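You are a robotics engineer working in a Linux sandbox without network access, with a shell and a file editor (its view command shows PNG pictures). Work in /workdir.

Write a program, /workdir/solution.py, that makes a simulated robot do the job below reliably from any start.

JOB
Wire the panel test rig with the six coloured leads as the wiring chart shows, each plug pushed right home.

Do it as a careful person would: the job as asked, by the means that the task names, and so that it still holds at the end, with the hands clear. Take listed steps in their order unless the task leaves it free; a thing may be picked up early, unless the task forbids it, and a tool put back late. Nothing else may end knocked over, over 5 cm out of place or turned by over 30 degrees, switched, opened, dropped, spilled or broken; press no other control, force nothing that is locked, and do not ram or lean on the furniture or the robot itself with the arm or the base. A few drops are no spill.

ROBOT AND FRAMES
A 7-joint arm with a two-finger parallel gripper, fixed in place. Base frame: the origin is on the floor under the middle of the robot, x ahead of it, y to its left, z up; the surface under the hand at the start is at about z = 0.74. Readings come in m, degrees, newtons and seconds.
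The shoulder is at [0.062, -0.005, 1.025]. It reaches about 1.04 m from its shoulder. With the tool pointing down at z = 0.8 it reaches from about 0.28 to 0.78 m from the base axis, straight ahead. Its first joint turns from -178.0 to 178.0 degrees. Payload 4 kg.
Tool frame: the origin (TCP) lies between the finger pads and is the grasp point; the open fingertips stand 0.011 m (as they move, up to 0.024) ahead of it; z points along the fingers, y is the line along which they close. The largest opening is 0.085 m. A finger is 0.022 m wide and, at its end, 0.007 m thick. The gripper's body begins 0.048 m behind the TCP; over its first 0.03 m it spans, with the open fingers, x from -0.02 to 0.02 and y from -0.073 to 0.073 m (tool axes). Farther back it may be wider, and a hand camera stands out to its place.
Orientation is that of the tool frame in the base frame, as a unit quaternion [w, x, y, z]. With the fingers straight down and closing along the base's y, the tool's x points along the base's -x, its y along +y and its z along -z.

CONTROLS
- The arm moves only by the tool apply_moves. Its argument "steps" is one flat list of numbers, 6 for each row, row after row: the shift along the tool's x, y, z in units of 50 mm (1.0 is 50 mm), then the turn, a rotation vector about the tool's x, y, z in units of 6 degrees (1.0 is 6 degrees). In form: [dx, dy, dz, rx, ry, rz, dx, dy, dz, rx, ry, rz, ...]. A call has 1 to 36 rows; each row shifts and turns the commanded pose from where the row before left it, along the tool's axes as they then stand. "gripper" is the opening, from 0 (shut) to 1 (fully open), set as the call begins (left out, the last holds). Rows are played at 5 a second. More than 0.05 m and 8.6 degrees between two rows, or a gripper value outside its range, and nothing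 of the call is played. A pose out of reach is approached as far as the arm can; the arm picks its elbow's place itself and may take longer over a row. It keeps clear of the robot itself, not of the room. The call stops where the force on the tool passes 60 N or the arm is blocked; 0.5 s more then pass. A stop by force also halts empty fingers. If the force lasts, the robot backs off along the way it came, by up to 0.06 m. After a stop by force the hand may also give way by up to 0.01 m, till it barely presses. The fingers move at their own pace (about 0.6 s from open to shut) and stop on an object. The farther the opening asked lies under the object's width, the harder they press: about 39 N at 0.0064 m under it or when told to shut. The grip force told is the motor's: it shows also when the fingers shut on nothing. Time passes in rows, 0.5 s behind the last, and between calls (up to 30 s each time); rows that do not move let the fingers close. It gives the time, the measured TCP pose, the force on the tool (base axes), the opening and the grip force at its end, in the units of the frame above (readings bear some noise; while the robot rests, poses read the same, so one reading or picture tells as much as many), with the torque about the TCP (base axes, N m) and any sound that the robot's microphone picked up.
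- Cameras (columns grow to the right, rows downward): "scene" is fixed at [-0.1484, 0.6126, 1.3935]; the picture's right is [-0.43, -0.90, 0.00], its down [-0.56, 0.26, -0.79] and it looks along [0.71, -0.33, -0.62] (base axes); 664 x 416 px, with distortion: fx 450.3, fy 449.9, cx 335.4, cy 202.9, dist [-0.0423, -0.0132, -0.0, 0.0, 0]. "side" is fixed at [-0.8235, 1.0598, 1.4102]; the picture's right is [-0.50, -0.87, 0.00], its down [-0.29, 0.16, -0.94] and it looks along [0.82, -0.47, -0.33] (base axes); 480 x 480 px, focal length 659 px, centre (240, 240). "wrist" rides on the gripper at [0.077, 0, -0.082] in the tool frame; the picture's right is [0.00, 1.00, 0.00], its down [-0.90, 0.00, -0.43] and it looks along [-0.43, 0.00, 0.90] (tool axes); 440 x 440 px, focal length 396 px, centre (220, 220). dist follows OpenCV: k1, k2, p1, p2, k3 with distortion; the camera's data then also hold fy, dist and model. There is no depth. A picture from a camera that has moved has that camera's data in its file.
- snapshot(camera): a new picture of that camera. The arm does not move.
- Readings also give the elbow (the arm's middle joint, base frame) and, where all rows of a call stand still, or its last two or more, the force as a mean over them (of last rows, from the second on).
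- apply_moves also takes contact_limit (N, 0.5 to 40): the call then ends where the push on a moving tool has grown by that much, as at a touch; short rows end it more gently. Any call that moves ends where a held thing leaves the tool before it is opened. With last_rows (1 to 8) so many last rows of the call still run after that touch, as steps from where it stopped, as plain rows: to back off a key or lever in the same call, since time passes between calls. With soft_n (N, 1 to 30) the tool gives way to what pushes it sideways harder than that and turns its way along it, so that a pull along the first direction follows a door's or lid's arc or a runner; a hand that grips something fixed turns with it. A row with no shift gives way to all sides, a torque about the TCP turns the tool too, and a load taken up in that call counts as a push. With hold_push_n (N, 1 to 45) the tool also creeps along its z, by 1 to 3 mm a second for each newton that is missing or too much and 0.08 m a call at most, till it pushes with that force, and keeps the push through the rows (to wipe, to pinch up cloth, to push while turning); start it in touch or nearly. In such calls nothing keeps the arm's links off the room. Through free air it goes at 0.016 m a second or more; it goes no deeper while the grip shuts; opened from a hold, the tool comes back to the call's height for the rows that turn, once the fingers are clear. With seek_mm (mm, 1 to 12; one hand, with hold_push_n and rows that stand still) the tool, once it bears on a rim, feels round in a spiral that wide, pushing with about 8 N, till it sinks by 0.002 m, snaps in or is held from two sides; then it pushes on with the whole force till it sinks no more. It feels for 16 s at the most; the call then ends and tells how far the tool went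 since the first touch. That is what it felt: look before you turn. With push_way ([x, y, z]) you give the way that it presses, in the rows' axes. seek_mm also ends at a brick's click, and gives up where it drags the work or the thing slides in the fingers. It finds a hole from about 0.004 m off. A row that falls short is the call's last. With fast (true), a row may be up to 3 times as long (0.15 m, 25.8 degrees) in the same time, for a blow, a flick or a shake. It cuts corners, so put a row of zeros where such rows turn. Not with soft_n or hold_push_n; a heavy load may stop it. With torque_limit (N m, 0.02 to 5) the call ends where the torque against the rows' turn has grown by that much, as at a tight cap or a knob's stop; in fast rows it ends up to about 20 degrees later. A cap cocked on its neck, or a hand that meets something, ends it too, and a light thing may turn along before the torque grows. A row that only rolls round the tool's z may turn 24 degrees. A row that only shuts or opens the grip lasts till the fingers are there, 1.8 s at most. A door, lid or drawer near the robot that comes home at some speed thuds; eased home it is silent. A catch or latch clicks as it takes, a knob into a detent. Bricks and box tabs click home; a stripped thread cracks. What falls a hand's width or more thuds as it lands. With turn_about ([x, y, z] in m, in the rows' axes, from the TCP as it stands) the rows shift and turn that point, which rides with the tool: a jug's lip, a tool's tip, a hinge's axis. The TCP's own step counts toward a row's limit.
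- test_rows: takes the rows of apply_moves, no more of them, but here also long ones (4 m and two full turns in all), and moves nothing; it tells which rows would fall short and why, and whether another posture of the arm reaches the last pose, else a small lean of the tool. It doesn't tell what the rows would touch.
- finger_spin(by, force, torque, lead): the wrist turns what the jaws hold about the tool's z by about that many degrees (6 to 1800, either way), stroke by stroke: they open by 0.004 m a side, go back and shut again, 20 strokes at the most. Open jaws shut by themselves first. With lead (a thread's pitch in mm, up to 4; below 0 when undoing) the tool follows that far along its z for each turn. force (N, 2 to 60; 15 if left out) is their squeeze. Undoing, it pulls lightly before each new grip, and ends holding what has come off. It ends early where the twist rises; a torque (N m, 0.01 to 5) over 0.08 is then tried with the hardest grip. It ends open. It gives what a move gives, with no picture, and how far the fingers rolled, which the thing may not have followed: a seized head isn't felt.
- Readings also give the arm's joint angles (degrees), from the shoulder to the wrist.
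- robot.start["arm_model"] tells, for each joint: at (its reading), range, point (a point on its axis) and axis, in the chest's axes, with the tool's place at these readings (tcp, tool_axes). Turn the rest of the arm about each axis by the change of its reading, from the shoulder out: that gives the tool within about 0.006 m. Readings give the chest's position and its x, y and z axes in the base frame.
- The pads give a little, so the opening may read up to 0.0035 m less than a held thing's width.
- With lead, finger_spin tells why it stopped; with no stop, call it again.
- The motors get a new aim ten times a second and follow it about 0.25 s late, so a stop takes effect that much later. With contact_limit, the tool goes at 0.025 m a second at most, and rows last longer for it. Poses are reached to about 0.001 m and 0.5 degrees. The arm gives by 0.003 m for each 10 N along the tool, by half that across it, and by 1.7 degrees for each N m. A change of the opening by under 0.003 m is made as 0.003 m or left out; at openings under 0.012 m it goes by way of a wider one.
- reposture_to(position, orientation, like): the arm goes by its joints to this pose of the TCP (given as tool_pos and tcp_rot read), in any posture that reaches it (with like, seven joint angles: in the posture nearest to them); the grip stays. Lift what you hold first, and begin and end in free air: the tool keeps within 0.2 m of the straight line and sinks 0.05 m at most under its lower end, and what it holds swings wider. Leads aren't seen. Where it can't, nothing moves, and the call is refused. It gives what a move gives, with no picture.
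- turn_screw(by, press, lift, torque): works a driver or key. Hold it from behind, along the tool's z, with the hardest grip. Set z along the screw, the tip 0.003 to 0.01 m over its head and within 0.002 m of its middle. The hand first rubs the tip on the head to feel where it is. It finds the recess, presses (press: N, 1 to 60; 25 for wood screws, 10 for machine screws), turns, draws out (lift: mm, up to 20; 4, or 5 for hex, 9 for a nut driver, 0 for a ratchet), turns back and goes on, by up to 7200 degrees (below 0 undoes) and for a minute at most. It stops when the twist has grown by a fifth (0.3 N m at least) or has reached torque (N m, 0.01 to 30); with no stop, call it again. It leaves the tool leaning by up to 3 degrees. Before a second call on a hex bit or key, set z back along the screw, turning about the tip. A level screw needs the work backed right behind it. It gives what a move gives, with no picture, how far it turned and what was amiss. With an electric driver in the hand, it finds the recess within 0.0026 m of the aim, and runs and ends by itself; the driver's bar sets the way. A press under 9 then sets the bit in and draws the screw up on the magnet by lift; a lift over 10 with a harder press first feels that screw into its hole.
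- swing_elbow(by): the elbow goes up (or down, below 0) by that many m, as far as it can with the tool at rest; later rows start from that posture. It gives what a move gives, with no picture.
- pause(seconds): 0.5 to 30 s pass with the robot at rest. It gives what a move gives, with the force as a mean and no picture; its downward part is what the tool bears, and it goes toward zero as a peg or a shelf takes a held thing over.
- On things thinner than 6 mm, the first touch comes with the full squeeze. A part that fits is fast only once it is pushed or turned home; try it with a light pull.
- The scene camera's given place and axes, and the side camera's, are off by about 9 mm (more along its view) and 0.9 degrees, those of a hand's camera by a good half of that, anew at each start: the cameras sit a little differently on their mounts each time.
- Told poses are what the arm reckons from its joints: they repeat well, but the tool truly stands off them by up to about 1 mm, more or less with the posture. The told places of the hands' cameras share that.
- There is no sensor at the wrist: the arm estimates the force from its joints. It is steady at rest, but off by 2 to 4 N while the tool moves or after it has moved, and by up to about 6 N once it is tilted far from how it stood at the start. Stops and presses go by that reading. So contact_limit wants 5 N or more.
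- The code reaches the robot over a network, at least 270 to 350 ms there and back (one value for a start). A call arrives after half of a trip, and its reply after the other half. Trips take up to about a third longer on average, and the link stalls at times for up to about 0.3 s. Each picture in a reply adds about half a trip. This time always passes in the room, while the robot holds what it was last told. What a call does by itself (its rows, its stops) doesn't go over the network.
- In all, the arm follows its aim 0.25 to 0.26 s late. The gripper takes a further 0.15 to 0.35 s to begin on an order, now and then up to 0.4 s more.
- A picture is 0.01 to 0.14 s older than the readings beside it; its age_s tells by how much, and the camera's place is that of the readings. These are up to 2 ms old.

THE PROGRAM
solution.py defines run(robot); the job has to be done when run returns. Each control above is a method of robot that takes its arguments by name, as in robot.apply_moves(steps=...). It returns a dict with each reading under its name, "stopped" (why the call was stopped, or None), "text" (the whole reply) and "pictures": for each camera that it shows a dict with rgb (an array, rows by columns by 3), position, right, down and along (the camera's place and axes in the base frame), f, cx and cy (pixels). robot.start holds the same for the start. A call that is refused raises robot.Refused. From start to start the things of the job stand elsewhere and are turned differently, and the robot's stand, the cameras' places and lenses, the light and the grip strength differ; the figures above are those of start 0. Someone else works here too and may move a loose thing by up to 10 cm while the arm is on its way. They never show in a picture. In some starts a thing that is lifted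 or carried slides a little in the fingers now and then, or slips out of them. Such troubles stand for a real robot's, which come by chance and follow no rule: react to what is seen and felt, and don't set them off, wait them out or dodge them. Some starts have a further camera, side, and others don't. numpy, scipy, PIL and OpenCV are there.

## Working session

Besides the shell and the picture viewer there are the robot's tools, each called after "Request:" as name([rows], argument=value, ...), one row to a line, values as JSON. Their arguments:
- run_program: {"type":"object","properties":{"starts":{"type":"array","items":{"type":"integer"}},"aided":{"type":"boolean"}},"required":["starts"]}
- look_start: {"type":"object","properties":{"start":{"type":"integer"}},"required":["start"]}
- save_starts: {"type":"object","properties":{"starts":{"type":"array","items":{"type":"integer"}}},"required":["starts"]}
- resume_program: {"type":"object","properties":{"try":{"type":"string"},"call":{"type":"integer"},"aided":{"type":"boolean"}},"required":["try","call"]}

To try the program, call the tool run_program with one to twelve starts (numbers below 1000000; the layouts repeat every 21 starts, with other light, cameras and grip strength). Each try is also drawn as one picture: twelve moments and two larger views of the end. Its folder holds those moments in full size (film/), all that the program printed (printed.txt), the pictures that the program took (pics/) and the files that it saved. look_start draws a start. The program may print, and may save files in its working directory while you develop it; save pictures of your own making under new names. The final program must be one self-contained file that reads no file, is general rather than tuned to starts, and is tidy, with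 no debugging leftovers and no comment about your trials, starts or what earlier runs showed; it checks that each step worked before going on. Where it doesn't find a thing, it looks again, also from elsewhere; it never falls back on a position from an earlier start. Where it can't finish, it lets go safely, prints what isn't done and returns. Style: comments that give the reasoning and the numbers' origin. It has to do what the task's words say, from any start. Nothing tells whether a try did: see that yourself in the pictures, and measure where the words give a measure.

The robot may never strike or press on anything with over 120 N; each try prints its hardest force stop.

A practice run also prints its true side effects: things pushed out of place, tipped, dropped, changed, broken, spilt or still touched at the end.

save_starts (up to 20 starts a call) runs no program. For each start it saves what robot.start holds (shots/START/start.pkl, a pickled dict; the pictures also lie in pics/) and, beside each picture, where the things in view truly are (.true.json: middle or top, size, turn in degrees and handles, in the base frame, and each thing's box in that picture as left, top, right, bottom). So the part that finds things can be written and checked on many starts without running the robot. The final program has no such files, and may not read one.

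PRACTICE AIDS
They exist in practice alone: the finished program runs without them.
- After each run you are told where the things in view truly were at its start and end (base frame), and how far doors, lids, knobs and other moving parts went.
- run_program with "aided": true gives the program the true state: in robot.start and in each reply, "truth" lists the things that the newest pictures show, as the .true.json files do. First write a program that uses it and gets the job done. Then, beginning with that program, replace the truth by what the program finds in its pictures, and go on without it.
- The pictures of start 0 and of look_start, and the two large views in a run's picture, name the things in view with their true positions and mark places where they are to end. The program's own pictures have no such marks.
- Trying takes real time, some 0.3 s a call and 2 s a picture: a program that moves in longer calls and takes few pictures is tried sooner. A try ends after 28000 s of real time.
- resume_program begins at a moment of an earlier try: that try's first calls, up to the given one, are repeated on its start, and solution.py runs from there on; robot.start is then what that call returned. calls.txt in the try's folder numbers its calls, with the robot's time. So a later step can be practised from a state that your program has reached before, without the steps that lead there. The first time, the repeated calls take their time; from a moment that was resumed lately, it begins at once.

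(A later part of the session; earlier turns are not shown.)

View /workdir/v/z.png

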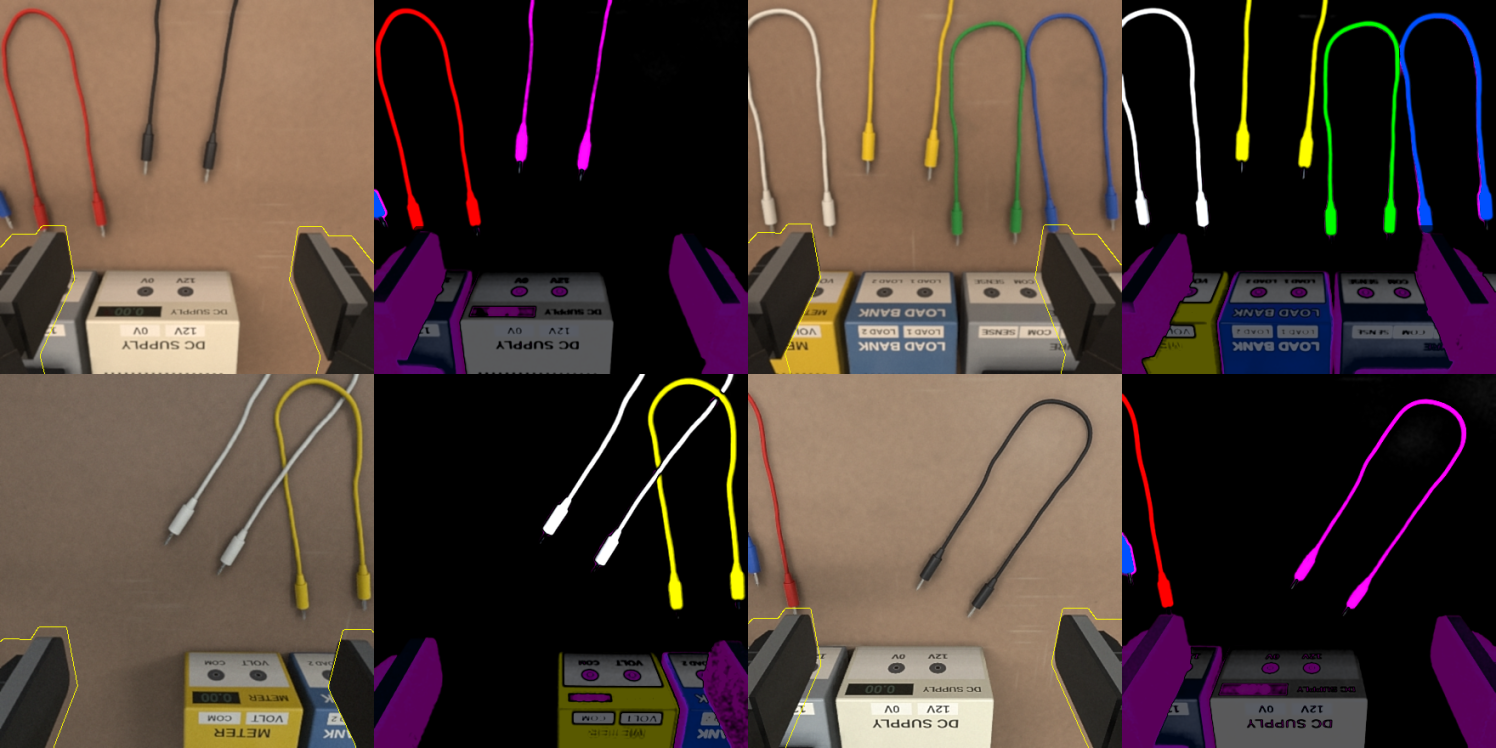

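```bash
cd /workdir && ls -la . src dev runs && cat src/a_geom.py src/b_rig.py
```

```text
.:
total 60
drwxr-xr-x  9 agent agent  4096 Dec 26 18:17 .
drwxr-xr-x 22 root  root   4096 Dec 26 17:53 ..
drwxr-xr-x  2 agent agent  4096 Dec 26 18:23 dev
drwxr-xr-x  2 agent agent  4096 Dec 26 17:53 pics
drwxr-xr-x 10 agent agent  4096 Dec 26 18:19 runs
drwxr-xr-x 42 agent agent  4096 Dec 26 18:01 shots
-rw-r--r--  1 agent agent 22054 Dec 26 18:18 solution.py
drwxr-xr-x  2 agent agent  4096 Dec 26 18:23 src
drwxr-xr-x  3 agent agent  4096 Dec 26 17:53 start0
drwxr-xr-x  2 agent agent  4096 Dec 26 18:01 v

dev:
total 96
drwxr-xr-x 2 agent agent 4096 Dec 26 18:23 .
drwxr-xr-x 9 agent agent 4096 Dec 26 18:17 ..
-rw-r--r-- 1 agent agent 2255 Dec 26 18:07 ba1.py
-rw-r--r-- 1 agent agent 2318 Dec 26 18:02 base.py
-rw-r--r-- 1 agent agent 1171 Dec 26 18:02 ex1.py
-rw-r--r-- 1 agent agent 1444 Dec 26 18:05 ex2.py
-rw-r--r-- 1 agent agent 1777 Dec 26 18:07 ex3.py
-rw-r--r-- 1 agent agent 1613 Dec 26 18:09 ex4.py
-rw-r--r-- 1 agent agent 1822 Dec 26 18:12 ex5.py
-rw-r--r-- 1 agent agent  499 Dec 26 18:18 ex6.py
-rw-r--r-- 1 agent agent  594 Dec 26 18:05 kin.py
-rw-r--r-- 1 agent agent  765 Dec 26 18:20 lib.py
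-rw-r--r-- 1 agent agent  459 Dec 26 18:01 m2.py
-rw-r--r-- 1 agent agent  881 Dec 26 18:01 mont.py
-rw-r--r-- 1 agent agent 1504 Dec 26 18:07 rect1.py
-rw-r--r-- 1 agent agent 1513 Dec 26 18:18 shim.py
-rw-r--r-- 1 agent agent  825 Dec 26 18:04 show.py
-rw-r--r-- 1 agent agent  989 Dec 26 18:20 t_ba.py
-rw-r--r-- 1 agent agent  826 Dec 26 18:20 t_chart0.py
-rw-r--r-- 1 agent agent  823 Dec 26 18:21 t_chart1.py
-rw-r--r-- 1 agent agent  331 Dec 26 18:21 t_chart2.py
-rw-r--r-- 1 agent agent  834 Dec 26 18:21 t_col.py
-rw-r--r-- 1 agent agent  797 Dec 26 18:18 t_rough.py
-rw-r--r-- 1 agent agent  660 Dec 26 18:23 t_sh.py

runs:
total 40
drwxr-xr-x 10 agent agent 4096 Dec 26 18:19 .
drwxr-xr-x  9 agent agent 4096 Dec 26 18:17 ..
drwxr-xr-x  4 agent agent 4096 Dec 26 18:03 003_start0
drwxr-xr-x  4 agent agent 4096 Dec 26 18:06 004_start0
drwxr-xr-x  4 agent agent 4096 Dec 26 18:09 005_start0
drwxr-xr-x  4 agent agent 4096 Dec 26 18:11 006_start0
drwxr-xr-x  4 agent agent 4096 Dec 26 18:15 007_start0
drwxr-xr-x  4 agent agent 4096 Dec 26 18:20 008_start2
drwxr-xr-x  4 agent agent 4096 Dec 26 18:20 008_start27
drwxr-xr-x  4 agent agent 4096 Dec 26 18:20 008_start4

src:
total 52
drwxr-xr-x 2 agent agent 4096 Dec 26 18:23 .
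drwxr-xr-x 9 agent agent 4096 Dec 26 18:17 ..
-rw-r--r-- 1 agent agent 5102 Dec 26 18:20 a_geom.py
-rw-r--r-- 1 agent agent 7127 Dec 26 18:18 b_rig.py
-rw-r--r-- 1 agent agent 5445 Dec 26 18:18 c_arm.py
-rw-r--r-- 1 agent agent 4941 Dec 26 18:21 d_chart.py
-rw-r--r-- 1 agent agent 5517 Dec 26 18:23 e_leads.py
-rw-r--r-- 1 agent agent 2368 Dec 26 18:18 f_setup.py
"""Wire the panel test rig with the six coloured leads, as its wiring chart shows.

Plan: find the rig in a fixed camera; measure its sockets with the hand camera, which calibrates that
camera too; read the chart by matching its words with the labels on the instruments; then, plug by plug,
survey the bench, take the plug that is easiest to take, look at how it sits in the fingers, and push it
into its socket till it snaps home. At the end every plug is looked at once more.

Lengths are in metres, angles in radians unless a name says otherwise.
"""
import cv2
import numpy as np
from scipy import ndimage
from scipy.optimize import least_squares, linear_sum_assignment, minimize
from scipy.spatial.transform import Rotation

UP = np.array([0.0, 0.0, 1.0])
BENCH_Z = 0.74                      # from the task; only a first guess, the sockets give the true height

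# The rig, measured in rectified pictures. Rig frame: origin on the bench under the first socket,
# x along the row of sockets (to the right for the robot), y into the front faces, z up.
SOCKET_X = np.array([0, 44, 137, 177, 217, 257, 297, 337, 410, 454, 530, 574]) * 1e-3
SOCKET_Z = 0.041
SOCKET_RADIUS = 0.009               # of the dark disc round the hole
BOX_OF_SOCKET = [0, 0, 1, 1, 1, 1, 1, 1, 2, 2, 3, 3]
BOX_X = np.array([[-52, 96], [106, 366], [376, 486], [496, 606]]) * 1e-3
BOX_HEIGHT = 0.085
BOX_DEPTH = 0.11


class GiveUp(Exception):
    """The job cannot be carried on; the message says why."""


def unit(heading):
    return np.array([np.cos(heading), np.sin(heading), 0.0])


def about_z(angle):
    return Rotation.from_rotvec(angle * UP).as_matrix()


def wrap(angle):
    return (angle + np.pi) % (2 * np.pi) - np.pi


def matrix(quaternion):
    return Rotation.from_quat(np.roll(quaternion, -1)).as_matrix()


def tool_axes(heading, lean):
    """Fingers down with their tips leaning toward `heading`; the hand camera sits behind and looks that way."""
    return about_z(heading) @ Rotation.from_rotvec([0, -lean, 0]).as_matrix() @ np.diag([-1.0, 1.0, -1.0])


class Frame:
    """A frame given in its parent: its origin, and its axes as columns."""

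    def __init__(self, origin, axes):
        self.origin, self.axes = np.array(origin, float), np.array(axes, float)

    def out(self, points):
        return np.asarray(points, float) @ self.axes.T + self.origin

    def into(self, points):
        return (np.asarray(points, float) - self.origin) @ self.axes

    def child(self, frame):
        """A frame that is given in this one, in this one's parent."""
        return Frame(self.out(frame.origin), self.axes @ frame.axes)

    def local(self, frame):
        """A frame that is given in this one's parent, in this one."""
        return Frame(self.into(frame.origin), self.axes.T @ frame.axes)


class View:
    """A picture and its camera. `pose` has x to the picture's right, y down it and z along the view."""

    def __init__(self, picture):
        self.rgb = np.asarray(picture["rgb"], np.float32)
        self.told = Frame(picture["position"], np.array([picture[k] for k in ("right", "down", "along")]).T)
        self.pose = self.told
        self.focal = np.array([picture["f"], picture.get("fy", picture["f"])])
        self.centre = np.array([picture["cx"], picture["cy"]]) - 0.5       # to pixel indices
        self.k1, self.k2 = picture.get("dist", (0.0, 0.0))[:2]

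    def place(self, mount, frame):
        """Correct the told pose by the camera's mounting error (rotation vector, shift) and give it in `frame`."""
        self.pose = frame.local(self.told.child(Frame(mount[3:], Rotation.from_rotvec(mount[:3]).as_matrix())))
        return self

    def project(self, points):
        """Pixels of points; those behind the camera or far off its axis land outside the picture."""
        local = self.pose.into(points)
        flat = local[..., :2] / np.maximum(local[..., 2:], 1e-4)
        r2 = np.minimum((flat ** 2).sum(-1, keepdims=True), 1.5)
        return flat * (1 + self.k1 * r2 + self.k2 * r2 ** 2) * self.focal + self.centre

    def hit(self, pixels, axis, level):
        """Where the rays through pixels (of a camera without distortion) meet the plane coordinate[axis] = level."""
        flat = (np.asarray(pixels, float) - self.centre) / self.focal
        rays = np.concatenate([flat, np.ones_like(flat[..., :1])], -1) @ self.pose.axes.T
        return self.pose.origin + rays * ((level - self.pose.origin[axis]) / rays[..., axis:axis + 1])

    def sample(self, image, points, outside=0.0):
        """The values of an image of this view at a grid of points."""
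        pixels = np.clip(self.project(points), -1e4, 1e4).astype(np.float32)
        return cv2.remap(image, pixels, None, cv2.INTER_LINEAR, borderValue=(outside,) * 4)


def grid(xs, ys, zs):
    """Points on a plane: one argument is a number; of the other two the first runs along the columns."""
    return np.stack(np.meshgrid(xs, ys, zs, indexing="ij"), -1).squeeze().transpose(1, 0, 2)


def ramp(value, zero, one):
    return np.clip((value - zero) / (one - zero), 0, 1).astype(np.float32)


# ---------------------------------------------------------------------------------------- finding the rig

def rough_rig(views):
    """The rig's frame to a few centimetres, from the colours of the instruments' tops; None if it isn't seen."""
    cell = 0.01
    xs = ys = np.arange(-1.2, 1.2, cell)
    shares = np.zeros((4, len(ys), len(xs)), np.float32)
    for view in views:
        r, g, b = np.log(cv2.GaussianBlur(view.rgb, (0, 0), 1) + 8).transpose(2, 0, 1)
        cast = np.clip(np.median(r - b), -0.1, 0.2)
        warmth = r - b - cast
        layers = (ramp(g - b, 0.4, 0.7) * ramp(r - g, -0.1, 0.0),                  # the meter's yellow
                  ramp(-warmth, 0.25, 0.45),                                       # the load bank's blue
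                  ramp(g - np.median(g), 0.1, 0.4) * ramp(np.abs(warmth), 0.35, 0.2),   # the supply's cream
                  ramp(r - g, 0.06, 0.12) * ramp(warmth, 0.7, 0.5))                # the bench's brown
        for share, layer, height in zip(shares, layers, (BOX_HEIGHT, BOX_HEIGHT, BOX_HEIGHT, 0.0)):
            np.maximum(share, view.sample(layer, grid(xs, ys, BENCH_Z + height)), out=share)
    shares = [cv2.GaussianBlur(share, (0, 0), 4) for share in shares]
    tops = [(k, BOX_X[box].mean(), BOX_DEPTH / 2, 1.0) for k, box in enumerate((3, 2, 0))]
    bench = [(3, x, -0.14, 0.15) for x in np.linspace(0, SOCKET_X[-1], 5)]
    best, rig = 0.0, None
    for turn in np.radians(np.arange(0, 360, 2)):
        axes = about_z(turn)
        parts = [weight * np.roll(shares[k], -np.round(axes[:2, :2] @ [x, y] / cell).astype(int), (1, 0))
                 for k, x, y, weight in tops + bench]
        # Yellow and blue must both be there, and the faces must look toward the robot.
        score = sum(parts) * (np.minimum(parts[0], parts[1]) > 0.2)
        score *= xs[None] * axes[0, 1] + ys[:, None] * axes[1, 1] > 0.3
        row, column = np.unravel_index(score.argmax(), score.shape)
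        if score[row, column] > best:
            best, rig = score[row, column], Frame([xs[column], ys[row], BENCH_Z], axes)
    return rig if best > 1.2 else None


def dark_discs(view):
    """Pixels of the middles of dark ellipses on a pale ground: the sockets, and now and then something else."""
    grey = cv2.GaussianBlur(view.rgb.mean(2), (0, 0), 0.8)
    ground = cv2.morphologyEx(grey, cv2.MORPH_CLOSE, np.ones((41, 41), np.uint8))
    middles = []
    for outline in cv2.findContours((grey < 0.68 * ground).astype(np.uint8), cv2.RETR_LIST, cv2.CHAIN_APPROX_NONE)[0]:
        area = cv2.contourArea(outline)
        if 70 < area < 2000:
            middle, sizes, _ = cv2.fitEllipse(outline)
            if (abs(np.pi * sizes[0] * sizes[1] / 4 / area - 1) < 0.08 and min(sizes) > 0.35 * max(sizes)
                    and cv2.arcLength(outline, True) < 0.6 * np.pi * sum(sizes)):
                middles.append(middle)
    return np.reshape(middles, (-1, 2))


def match_sockets(views):
    """The rig's frame within the views' frame, from the uneven spacing of its sockets; None if too few show."""
    found = np.vstack([view.hit(dark_discs(view), 2, SOCKET_Z) for view in views])
    best, rig = 0.0, None
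    for left in found:
        for right in found:
            length, turn = np.linalg.norm(right - left), np.arctan2(*(right - left)[1::-1])
            if length < 0.15 or abs(turn) > np.radians(30):
                continue
            for x in SOCKET_X:
                frame = Frame(left - x * unit(turn) - SOCKET_Z * UP, about_z(turn))
                sockets = frame.out(socket_places())
                misses = np.linalg.norm(sockets[:, None] - found[None], axis=2).min(1)
                score = ramp(misses, 0.014, 0.004).sum()
                if score > best:
                    best, rig = score, frame
    # A row shifted by one socket would still match up to seven of the twelve.
    return rig if best > 7.5 else None


def socket_places():
    return np.array([[x, 0.0, SOCKET_Z] for x in SOCKET_X])


def in_clear_view(view, points):
    """Which points show in the hand camera, away from the picture's rim and the fully open fingers."""
    column, row = np.moveaxis(view.project(points), -1, 0)
    return (np.abs(column - 220) < np.where(row < 280, 214, 115)) & (np.abs(row - 220) < 214)


def disc_middle(view, socket):
    """The middle of the socket's disc on the plane of the face, searched 12 mm round `socket`; None if not seen."""
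    cell = 0.00025
    span = np.arange(-100, 101) * cell
    patch = view.sample(view.rgb.mean(2), grid(socket[0] + span, socket[1], socket[2] + span))
    radius = np.hypot(*np.meshgrid(span[50:-50], span[50:-50]))
    template = ramp(radius, SOCKET_RADIUS - 0.0005, SOCKET_RADIUS + 0.0005)
    ring = ((radius > 0.005) & (radius < 0.0125)).astype(np.float32)
    fit = np.nan_to_num(cv2.matchTemplate(patch, template, cv2.TM_CCOEFF_NORMED, mask=ring), posinf=0, neginf=0)
    row, column = np.unravel_index(fit[1:-1, 1:-1].argmax(), (fit.shape[0] - 2, fit.shape[1] - 2))
    if fit[row + 1, column + 1] < 0.85:
        return None
    x = column + 1 + vertex(*fit[row + 1, column:column + 3]) - 50
    z = row + 1 + vertex(*fit[row:row + 3, column + 1]) - 50
    middle = socket + np.array([x, 0, z]) * cell
    corners = middle + SOCKET_RADIUS * np.array([[-1, 0, -1], [-1, 0, 1], [1, 0, -1], [1, 0, 1]])
    return middle if in_clear_view(view, corners).all() else None


def vertex(before, peak, after):
    """Where between three samples a parabola through them peaks."""
    return float(np.clip(0.5 * (after - before) / max(2 * peak - before - after, 1e-9), -1, 1))


def adjust(views, rig, mount):
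    """Fit the rig's frame and the hand camera's mounting error to the sockets in all the views together.

    Returns both, how often each socket was seen, and the misfit in pixels.
    """
    sightings = []
    for view in views:
        view.place(mount, rig)
        middles = [(k, disc_middle(view, socket)) for k, socket in enumerate(socket_places())
                   if in_clear_view(view, socket)]
        middles = [(k, middle) for k, middle in middles if middle is not None]
        if middles:
            sightings.append((view, [k for k, _ in middles], view.project([middle for _, middle in middles])))
    seen = np.bincount([k for _, which, _ in sightings for k in which], minlength=len(SOCKET_X))
    if not sightings:
        return rig, mount, seen, np.inf

    def moved(x):
        return rig.child(Frame(x[6:9], about_z(x[9])))

    def misfits(x):
        pixels = [view.place(x[:6], moved(x)).project(socket_places()[which]) - where
                  for view, which, where in sightings]
        # The task gives the mounting error as about 0.5 degrees and 5 mm; a sighting is good to half a pixel.
        return np.concatenate([np.vstack(pixels).ravel(), 0.5 * x[:3] / 0.01, 0.5 * x[3:6] / 0.005])

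    fit = least_squares(misfits, np.concatenate([mount, np.zeros(4)]), x_scale=0.001, loss="soft_l1")
    for view in views:
        view.place(fit.x[:6], moved(fit.x))
    return moved(fit.x), fit.x[:6], seen, np.sqrt(np.mean(fit.fun[:-6] ** 2))
```

```bash
cd /workdir && cat src/c_arm.py src/d_chart.py
```

```text
# ---------------------------------------------------------------------------------------- the arm

FULL_OPENING = 0.085
SHOULDER = np.array([0.06, 0.0, 1.025])


class Arm:
    """The robot's controls, with poses given in `self.frame` (the rig's frame, once that is known)."""

    def __init__(self, robot):
        self.robot = robot
        self.frame = Frame(np.zeros(3), np.eye(3))
        self.mount = np.zeros(6)            # the hand camera's mounting error
        self.sounds = []
        self.note(robot.start)
        self.aim_axes = self.told.axes      # rows are reckoned in the commanded axes, not in the measured ones
        self.camera = self.told.local(View(robot.start["pictures"]["wrist"]).told)

    def note(self, reply):
        self.reply = reply
        self.told = Frame(reply["tool_pos"], matrix(reply["tcp_rot"]))
        self.sounds += [line for line in reply["text"].splitlines() if line.startswith("heard")]

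    @property
    def tool(self):
        return self.frame.local(self.told)

    @property
    def force(self):
        return np.array(self.reply["ft_force"]) @ self.frame.axes

    @property
    def width(self):
        return self.reply["width"]

    def play(self, rows, aim_axes, opening=None, **options):
        """One call of apply_moves. True if all its rows were played and reached."""
        if opening is not None:
            options["gripper"] = float(opening / FULL_OPENING)
        self.note(self.robot.apply_moves(steps=[float(x) for row in rows for x in row], **options))
        done = not self.reply["stopped"] and "out of reach" not in self.reply["text"]
        # After a stop the robot commands the pose that it has come to.
        astray = Rotation.from_matrix(aim_axes.T @ self.told.axes).magnitude() > np.radians(6)
        self.aim_axes = aim_axes if done and not astray else self.told.axes
        return done

    def go(self, *poses, step=0.04, rest=0, **options):
        """Move from the measured position through tool poses, at most `step` and 7 degrees a row."""
        position, axes, rows, aims = self.told.origin, self.aim_axes, [], []
        for pose in map(self.frame.child, poses):
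            turn = Rotation.from_matrix(axes.T @ pose.axes).as_rotvec()
            count = int(max(np.linalg.norm(pose.origin - position) / step, np.degrees(np.linalg.norm(turn)) / 7)) + 1
            for _ in range(count):
                rows.append([*(pose.origin - position) @ axes / count / 0.05, *np.degrees(turn) / count / 6])
                axes = axes @ Rotation.from_rotvec(turn / count).as_matrix()
                aims.append(axes)
            position = pose.origin
        rows, aims = rows + [[0] * 6] * rest, aims + [axes] * rest
        return all(self.play(rows[k:k + 36], aims[k:k + 36][-1], **options) for k in range(0, len(rows), 36))

    def shift(self, offset, rows=1, rest=0, **options):
        """Shift the commanded pose. Unlike go() this is right under load, when the arm has given way."""
        row = [*self.frame.axes @ offset @ self.aim_axes / rows / 0.05, 0, 0, 0]
        return self.play([row] * rows + [[0] * 6] * rest, self.aim_axes, **options)

    def press(self, way, newtons, rows):
        push_way = [float(x) for x in self.frame.axes @ way @ self.aim_axes]
        return self.play([[0] * 6] * rows, self.aim_axes, hold_push_n=newtons, push_way=push_way)

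    def grip(self, opening):
        """Set the opening and wait: the fingers begin up to 0.75 s late."""
        return self.play([[0] * 6] * 4, self.aim_axes, opening=opening)

    def look(self):
        return View(self.robot.snapshot(camera="wrist")["pictures"]["wrist"]).place(self.mount, self.frame)

    def viewing(self, target, distance, heading, lean):
        """The tool pose that has `target` in the middle of the hand camera's picture."""
        axes = tool_axes(heading, lean)
        return Frame(target - axes @ (self.camera.origin + distance * self.camera.axes[:, 2]), axes)

    def turn_wrist_over(self, bearing):
        """Take the posture with joint 6 bent the other way, facing `bearing`.

        As the arm starts, joint 7 is at its end just when the hand camera looks away from the robot. With the
        wrist turned over, joint 7 is in the middle of its range there. The change is made close to the base,
        where the tool's 0.2 m of swing stays clear of the chart.
        """
        outward = (self.told.origin - SHOULDER) * [1, 1, 0]
        near = SHOULDER + outward * min(1, 0.33 / np.linalg.norm(outward)) + 0.1 * UP
        self.go(self.frame.local(Frame(near, self.aim_axes)))
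        for radius, height in ((0.33, 0.1), (0.40, 0.1), (0.36, 0.2)):
            axes = tool_axes(bearing, 0.0)
            # The elbow leans to one side, which keeps joint 5 off its own end.
            like = [float(np.degrees(bearing)) - 28, 10, -40, 90, -165, -85, -10]
            try:
                self.note(self.robot.reposture_to(
                    position=[float(x) for x in SHOULDER + radius * unit(bearing) + height * UP],
                    orientation=[float(x) for x in np.roll(Rotation.from_matrix(axes).as_quat(), 1)], like=like))
            except self.robot.Refused:
                continue
            self.aim_axes = self.told.axes if self.reply["stopped"] else axes
            if self.reply["joint angles"][5] < 0:
                return
        raise GiveUp("the arm could not take a posture that suits the rig")


# ---------------------------------------------------------------------------------------- reading the chart

# The chart's board in the rig's frame (x to the right, z up the board), and its print, from rectified pictures.
CHART = Frame([0.287, 0.202, 0.2075], Rotation.from_euler("x", -12, degrees=True).as_matrix())
CHART_ROWS = 0.118 - 0.037 * np.arange(6)       # the rule above each row
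CHART_COLUMNS = (-0.133, 0.133)
NAME_X = [(-0.047, 0.020), (0.17, 0.305), (0.383, 0.481), (0.503, 0.545)]      # the instruments' printed names
INK = {"red": (0.8, 0.2, 0.2), "black": (0.2, 0.2, 0.2), "blue": (0.25, 0.4, 0.8),      # as shares of the paper's
       "yellow": (1.0, 0.85, 0.2), "white": (1.0, 1.0, 1.0), "green": (0.2, 0.65, 0.3)}


def word(view, frame, left, right, bottom, top):
    """The word in a window on the plane y = 0 of `frame`: its ink cut tight and set to one size, and its shape."""
    cell = 0.00025
    grey = view.sample(view.rgb.mean(2), frame.out(grid(np.arange(left, right, cell), 0, np.arange(top, bottom, -cell))))
    if grey.mean() > np.median(grey):
        grey = -grey                                                        # pale print on a dark ground
    ink = np.percentile(grey, 90, axis=1, keepdims=True) - grey             # line by line, so that rules drop out
    ink = ramp(ink / max(np.percentile(ink, 97), 1e-3), 0.15, 1.0)
    across, down = ink.mean(0), ink.mean(1)
    columns, rows = np.flatnonzero(across > 0.2 * across.max()), np.flatnonzero(down > 0.4 * down.max())
    if len(columns) < 8 or len(rows) < 8:
        return np.zeros(96 * 24), 0.0
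    ink = ink[rows[0]:rows[-1] + 1, columns[0]:columns[-1] + 1]
    print_ = cv2.GaussianBlur(cv2.resize(ink, (96, 24), interpolation=cv2.INTER_AREA), (0, 0), 1.2).ravel()
    print_ -= print_.mean()
    return print_ / np.linalg.norm(print_), np.log(ink.shape[1] / ink.shape[0])


def label(views, left, right, bottom, top):
    """A word on the instruments' faces, from the nearest view that shows all of it."""
    corners = np.array([[x, 0, z] for x in (left, right) for z in (bottom, top)])
    view = min(views, key=lambda v: np.linalg.norm(v.pose.origin - corners.mean(0))
               + np.sum(~in_clear_view(v, corners)))
    return word(view, Frame(np.zeros(3), np.eye(3)), left, right, bottom, top)


def likeness(one, other):
    return float(one[0] @ other[0]) - 0.5 * abs(one[1] - other[1])


def aligned_chart(view, column):
    """The chart's frame, slid along the board till the gaps between the lines of print are blank."""
    heights = np.arange(0.14, -0.13, -0.0005)
    lines = view.sample(view.rgb.mean(2), CHART.out(grid(column + np.arange(-0.03, 0.03, 0.0005), 0, heights)))
    inked = lines.std(1)

    def fit(slide):
        def at(depth):
            return np.interp(depth - CHART_ROWS - slide, -heights, inked).sum()
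        return at(0.008) + at(0.021) + at(0.032) - 1.5 * (at(0.0005) + at(0.016))

    return CHART.child(Frame(max(np.arange(-0.008, 0.008, 0.00025), key=fit) * UP, np.eye(3)))


def read_chart(rig_views, column_views):
    """{colour: its two sockets, left one first}, and by how much this reading beats the next best.

    Each cell of the chart names an instrument and a socket in the type that is printed on the instruments,
    so the words are compared as pictures; each socket is named exactly once.
    """
    names = [label(rig_views, left, right, 0.0645, 0.0815) for left, right in NAME_X]
    labels = [label(rig_views, x - 0.0205, x + 0.0205, 0.013, 0.029) for x in SOCKET_X]
    scores, inks = [], 0
    for view, column in zip(column_views, CHART_COLUMNS):
        chart = aligned_chart(view, column)
        for rule in CHART_ROWS:
            name = word(view, chart, column - 0.066, column + 0.066, rule - 0.016, rule - 0.001)
            socket = word(view, chart, column - 0.066, column + 0.066, rule - 0.037, rule - 0.016)
            scores.append([likeness(socket, labels[k]) + likeness(name, names[box])
                           for k, box in enumerate(BOX_OF_SOCKET)])
        # The colour of the drawn plug next to this column, against the bare paper above it.
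        drawn, paper = (view.sample(view.rgb, chart.out(grid(np.sign(column) * np.linspace(0.046, 0.054, 9), 0,
                                                             CHART_ROWS - depth))).mean(1) for depth in (0.026, 0.009))
        inks = inks + drawn / paper / 2
    scores = np.array(scores)
    cells, sockets = linear_sum_assignment(-scores)
    chosen = scores[:, sockets]
    swaps = np.diag(chosen)[:, None] + np.diag(chosen)[None] - chosen - chosen.T
    margin = swaps[~np.eye(len(cells), dtype=bool)].min() if np.diag(chosen).min() > 0.5 else 0.0
    _, colours = linear_sum_assignment(np.linalg.norm(inks[:, None] - np.array(list(INK.values()))[None], axis=2))
    return {list(INK)[c]: sorted(map(int, sockets[row::len(CHART_ROWS)])) for row, c in enumerate(colours)}, margin
```

```bash
cd /workdir && cat src/e_leads.py src/f_setup.py dev/shim.py dev/lib.py dev/t_sh.py dev/ex6.py
```

```text
# ---------------------------------------------------------------------------------------- seeing the leads

# A plug, measured in rectified pictures. Its frame: origin on the body's front, which meets the socket when the
# plug is home; x toward the pin's tip; z up.
PIN = 0.017
BODY = 0.028
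SLEEVE = 0.010                      # the tapered piece between body and cord
PLUG_RADIUS = 0.0056
LYING_Z = 0.0058                    # the axis of a plug that lies on the bench
PROFILE = [[(0.0, 0.0052), (-0.0005, PLUG_RADIUS), (-BODY + 0.0005, PLUG_RADIUS), (-BODY, 0.0052)],
           [(-BODY, 0.0042), (-BODY - SLEEVE, 0.0026)],
           [(-BODY - SLEEVE, 0.002), (-BODY - SLEEVE - 0.008, 0.002)]]          # convex pieces: (x, radius)
PIN_PROFILE = [(0.0, 0.002), (PIN - 0.004, 0.002), (PIN, 0.0006)]
# Hues as (log red/green, log green/blue), each colour first divided by the bench's. That cancels light and cast.
HUES = {"red": (1.04, -0.1), "blue": (-0.67, -0.81), "yellow": (-0.04, 1.3), "green": (-1.2, 0.66)}
GREY_HUE = np.array([-0.185, -0.16])
CELL = 0.001
BENCH_XS, BENCH_YS = np.arange(-0.25, 0.85, CELL), np.arange(-0.34, 0.04, CELL)


def plug_frame(x, y, heading, z=LYING_Z):
    return Frame([x, y, z], about_z(heading))


def heading_of(frame):
    return np.arctan2(frame.axes[1, 0], frame.axes[0, 0])


def outline(view, plug, piece):
    """The pixels of the convex outline of one piece of a plug."""
    angles = np.linspace(0, 2 * np.pi, 20, endpoint=False)
    rings = np.vstack([np.c_[np.full(20, x), radius * np.cos(angles), radius * np.sin(angles)] for x, radius in piece])
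    return cv2.convexHull(view.project(plug.out(rings)).astype(np.float32))[:, 0]


def paint(mask, polygon):
    cv2.fillConvexPoly(mask, np.round(np.clip(polygon, -3000, 3000) * 16).astype(np.int32), 1, shift=4)


def plug_mask(view, plug, grow, pieces=(*PROFILE, PIN_PROFILE)):
    mask = np.zeros(view.rgb.shape[:2], np.uint8)
    for piece in pieces:
        paint(mask, outline(view, plug, [(x + end * grow, radius + grow) for x, radius in piece for end in (-1, 1)]))
    return mask


def box_mask(view, low, high, frame=None):
    corners = np.array([[x, y, z] for x in (low[0], high[0]) for y in (low[1], high[1]) for z in (low[2], high[2])])
    mask = np.zeros(view.rgb.shape[:2], np.uint8)
    paint(mask, cv2.convexHull(view.project(corners if frame is None else frame.out(corners)).astype(np.float32))[:, 0])
    return mask


def finger_mask(view, tool, opening):
    """Where the fingers and their links show. The tips advance from 11 to 25 mm before the TCP as they shut."""
    reach = 0.011 + 0.014 * (1 - (opening / FULL_OPENING) ** 2)
    mask = 0
    for side in (-1, 1):
        for depth, thickness, front, back in ((0.012, 0.008, 0.001, -0.04), (0.012, 0.016, -0.005, -0.04),
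                                              (0.021, 0.04, -0.033, -0.06)):
            ys = sorted(side * (opening / 2 + np.array([-0.0005, thickness])))
            mask = mask | box_mask(view, (-depth, ys[0], reach + back), (depth, ys[1], reach + front), tool)
    return mask


class Sight:
    """A view of the hand camera, taken apart into how much each pixel looks like each lead."""

    def __init__(self, view, tool, opening):
        self.view = view
        self.fingers = finger_mask(view, tool, opening)
        rig = box_mask(view, (BOX_X[0, 0] - 0.002, -0.002, 0), (BOX_X[-1, 1] + 0.002, BOX_DEPTH, BOX_HEIGHT))
        self.open = ((self.fingers | rig) == 0).astype(np.float32)          # where the bench can show
        spots = grid(BENCH_XS[::5], np.arange(-0.26, 0, 0.005), 0.0)
        smooth = cv2.GaussianBlur(view.rgb, (0, 0), 0.7)
        bench = view.sample(smooth, spots)[view.sample(self.open, spots) > 0.99]
        bench = np.median(bench if len(bench) > 50 else smooth[self.open > 0], axis=0)
        logs = np.log((smooth + 4) / (bench + 4))
        self.light, hue = logs.mean(2), logs[..., :2] - logs[..., 1:]
        self.shares = {}
        for colour, pure in HUES.items():
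            along = hue @ pure / np.dot(pure, pure)
            aside = np.abs(hue @ [pure[1], -pure[0]]) / np.dot(pure, pure)
            self.shares[colour] = ramp(along, 0.15, 0.65) * ramp(aside - 0.3 * along, 0.2, 0.05)
        # Shadows on the bench are dark too, but they stay brown.
        grey = ramp(np.linalg.norm(hue - GREY_HUE, axis=2), 0.40, 0.28)
        unbrown = ramp(cv2.GaussianBlur(hue, (0, 0), 1.0) @ GREY_HUE / (GREY_HUE @ GREY_HUE), 0.15, 0.45)
        self.shares["white"] = grey * unbrown * ramp(self.light, 0.05, 0.45)
        self.shares["black"] = grey * unbrown * ramp(self.light, -0.2, -0.55)


def silhouette_fit(sight, colour, plug):
    """How well a plug at this pose fits: its colour just inside the outline less that just outside, 1 at best."""
    view, inside, outside = sight.view, [], []
    shapes = [outline(view, plug, piece) for piece in PROFILE]
    for shape in shapes[:2]:
        closed = np.vstack([shape, shape[:1]])
        lengths = np.r_[0, np.cumsum(np.linalg.norm(np.diff(closed, axis=0), axis=1))]
        steps = np.linspace(0, lengths[-1], 48 if shape is shapes[0] else 20, endpoint=False)
        points = np.c_[np.interp(steps, lengths, closed[:, 0]), np.interp(steps, lengths, closed[:, 1])]
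        normals = (np.roll(points, -1, 0) - np.roll(points, 1, 0))[:, ::-1] * [1, -1]
        normals /= np.linalg.norm(normals, axis=1, keepdims=True) + 1e-9
        inside.append(points)
        outside.append(normals)
    return inside, outside


# ---------------------------------------------------------------------------------------- measuring the rig

AHEAD = np.pi / 2                   # the heading into the sockets, in the rig's frame


def find_rig(arm):
    """Set arm.frame to the rig's, good to a centimetre, and return the hand camera's views that showed it."""
    pictures = arm.robot.start["pictures"]
    rig = rough_rig([View(pictures["scene"])]) or rough_rig([View(picture) for picture in pictures.values()])
    middle = arm.told.origin if rig is None else rig.out([SOCKET_X.mean(), 0, 0])
    arm.turn_wrist_over(np.arctan2(*(middle - SHOULDER)[1::-1]))
    for attempt in range(3):
        if rig is not None:
            arm.frame, views = rig, []
            for x in (0.13, 0.43) if attempt == 0 else (0.0, 0.2, 0.4, 0.55):
                arm.go(arm.viewing([x, -0.03, SOCKET_Z], 0.38, AHEAD, np.radians(18)))
                views.append(arm.look())
            closer = match_sockets(views)
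            if closer is not None:
                arm.frame = rig.child(closer)
                return views
        # Look again, with the hand camera swept over all that the arm can reach.
        arm.frame, views = Frame(np.zeros(3), np.eye(3)), []
        for bearing in np.radians([-60, -30, 0, 30, 60]):
            arm.go(Frame(SHOULDER + 0.33 * unit(bearing) + 0.1 * UP, tool_axes(bearing, np.radians(15 + 8 * attempt))))
            views.append(arm.look())
        rig = rough_rig(views)
    raise GiveUp("the rig was not found")


def measure_rig(arm, views):
    """Look at the sockets from near and far, left and right: that tells the camera's error from the rig's place."""
    looks = [(0.53, -25, 25, 0.22), (0.43, 0, 15, 0.21), (0.32, 30, 20, 0.23), (0.27, 0, 35, 0.24),
             (0.20, -30, 20, 0.23), (0.16, 0, 10, 0.20), (0.03, 15, 25, 0.21)]       # x, turn, lean, distance
    for offset in (0.0, 0.03):
        for x, turn, lean, distance in looks:
            arm.go(arm.viewing([x - offset, 0, SOCKET_Z], distance + offset, AHEAD + np.radians(turn), np.radians(lean)))
            views.append(arm.look())
        for _ in range(3):
            arm.frame, arm.mount, seen, misfit = adjust(views, arm.frame, arm.mount)
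        if seen.min() >= 1 and seen.sum() >= 30 and misfit < 1.5:
            return views
    raise GiveUp("the sockets could not be measured")



# ==== DEV SHIM ====
import pickle as _pk, time as _tm, sys as _sys, traceback as _tb
_LOG=[]
def _fr(f): return (f.origin.copy(),f.axes.copy())
_look0=Arm.look
def _look(self):
    pic=self.robot.snapshot(camera="wrist")
    st=[f.name for f in _tb.extract_stack()[-4:-1]]
    _LOG.append(dict(pic=pic['pictures']['wrist'],truth=pic.get('truth'),frame=_fr(self.frame),mount=self.mount.copy(),told=_fr(self.told),width=self.width,stack=st,t=self.reply['time_s'],info=dict(_INFO)))
    return View(pic["pictures"]["wrist"]).place(self.mount, self.frame)
_INFO={}
Arm.look=_look
_note0=Arm.note
def _note(self,reply):
    _note0(self,reply)
    ex=[l for l in reply['text'].split('\n') if l.split(':')[0] not in ('time_s','tool_pos','tcp_rot','ft_force','width','finger_force','joint angles','elbow','chest position','chest axes','mean force','ft_torque',"joints allow a turn about the tool's z of")]
    st=[f.name for f in _tb.extract_stack()[-5:-1]]
    print('   [%6.1f #%d] %s p%s F%s w%.1f q%s %s'%(reply['time_s'],len(_LOG),'/'.join(s for s in st if s not in('play','<genexpr>')),np.round(self.tool.origin*1e3,1),np.round(self.force,1),reply['width']*1e3,[int(a) for a in reply['joint angles']],ex or ''))
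Arm.note=_note
_run0=run
def run(robot):
    np.set_printoptions(suppress=True,precision=4,linewidth=200)
    t=_tm.time()
    try: _run0(robot)
    finally:
        _pk.dump(_LOG,open('log.pkl','wb'))
        print('real time %.0f cpu %.0f'%(_tm.time()-t,_tm.process_time())); print('\n'*1+' '*1500)
import sys,pickle,glob,time; sys.path.insert(0,'/workdir/dev')
from show import mont
for _f in sorted(glob.glob('/workdir/src/*.py')): exec(compile(open(_f).read(),_f,'exec'))
np.set_printoptions(suppress=True,precision=4,linewidth=200)
def load(run): return pickle.load(open(glob.glob(f'/workdir/runs/{run}/log.pkl')[0],'rb'))
def V(e,ref=None):
    ref=ref or e
    return View(e['pic']).place(ref['mount'],Frame(*ref['frame']))
def bgr(x): return np.clip(x,0,255).astype(np.uint8)[:,:,::-1].copy()
def recal(log):
    views=[V(e,log[-1]) for e in log[:9]]; rig=Frame(*log[-1]['frame']); mount=log[-1]['mount']
    for _ in range(2): rig,mount,seen,mis=adjust(views,rig,mount)
    for e in log: e['frame']=(rig.origin,rig.axes); e['mount']=mount
    return views
exec(open('/workdir/dev/lib.py').read())
PAL=dict(red=(255,0,0),blue=(0,80,255),yellow=(255,255,0),green=(0,255,0),white=(255,255,255),black=(255,0,255))
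def sight(e):
    v=V(e); return Sight(v,Frame(*e['frame']).local(Frame(*e['told'])),e['width'])
def vis(s):
    o=sum(s.shares[c][...,None]*np.array(PAL[c]) for c in PAL); o=o*(0.35+0.65*s.open[...,None]); return bgr(o)
if __name__=='__main__':
  ims=[]
  for run,i in (('008_start27',11),('008_start27',13),('008_start4',14),('008_start2',11)):
    log=load(run); recal(log); s=sight(log[i]); a=bgr(s.view.rgb); a[cv2.Canny(s.fingers*255,1,2)>0]=(0,255,255); ims+=[a,vis(s)]
  mont(ims,4,'v/z.png',0.85)
def run(robot):
    arm=Arm(robot)
    views=measure_rig(arm,find_rig(arm))
    print('RIG',arm.frame.origin,np.degrees(np.arctan2(arm.frame.axes[1,1],arm.frame.axes[0,1])),np.degrees(arm.mount[:3]),arm.mount[3:]*1e3,adjust(views,arm.frame,arm.mount)[2:])
    for x,d,lean in ((0.22,0.42,45),(0.34,0.42,45)):
        arm.go(arm.viewing([x,0.2,0.26],d,AHEAD,np.radians(lean))); arm.look()
    for x in (0.0,0.2,0.4,0.6):
        arm.go(arm.viewing([x,-0.11,0],0.36,AHEAD,np.radians(-5))); arm.look()
```

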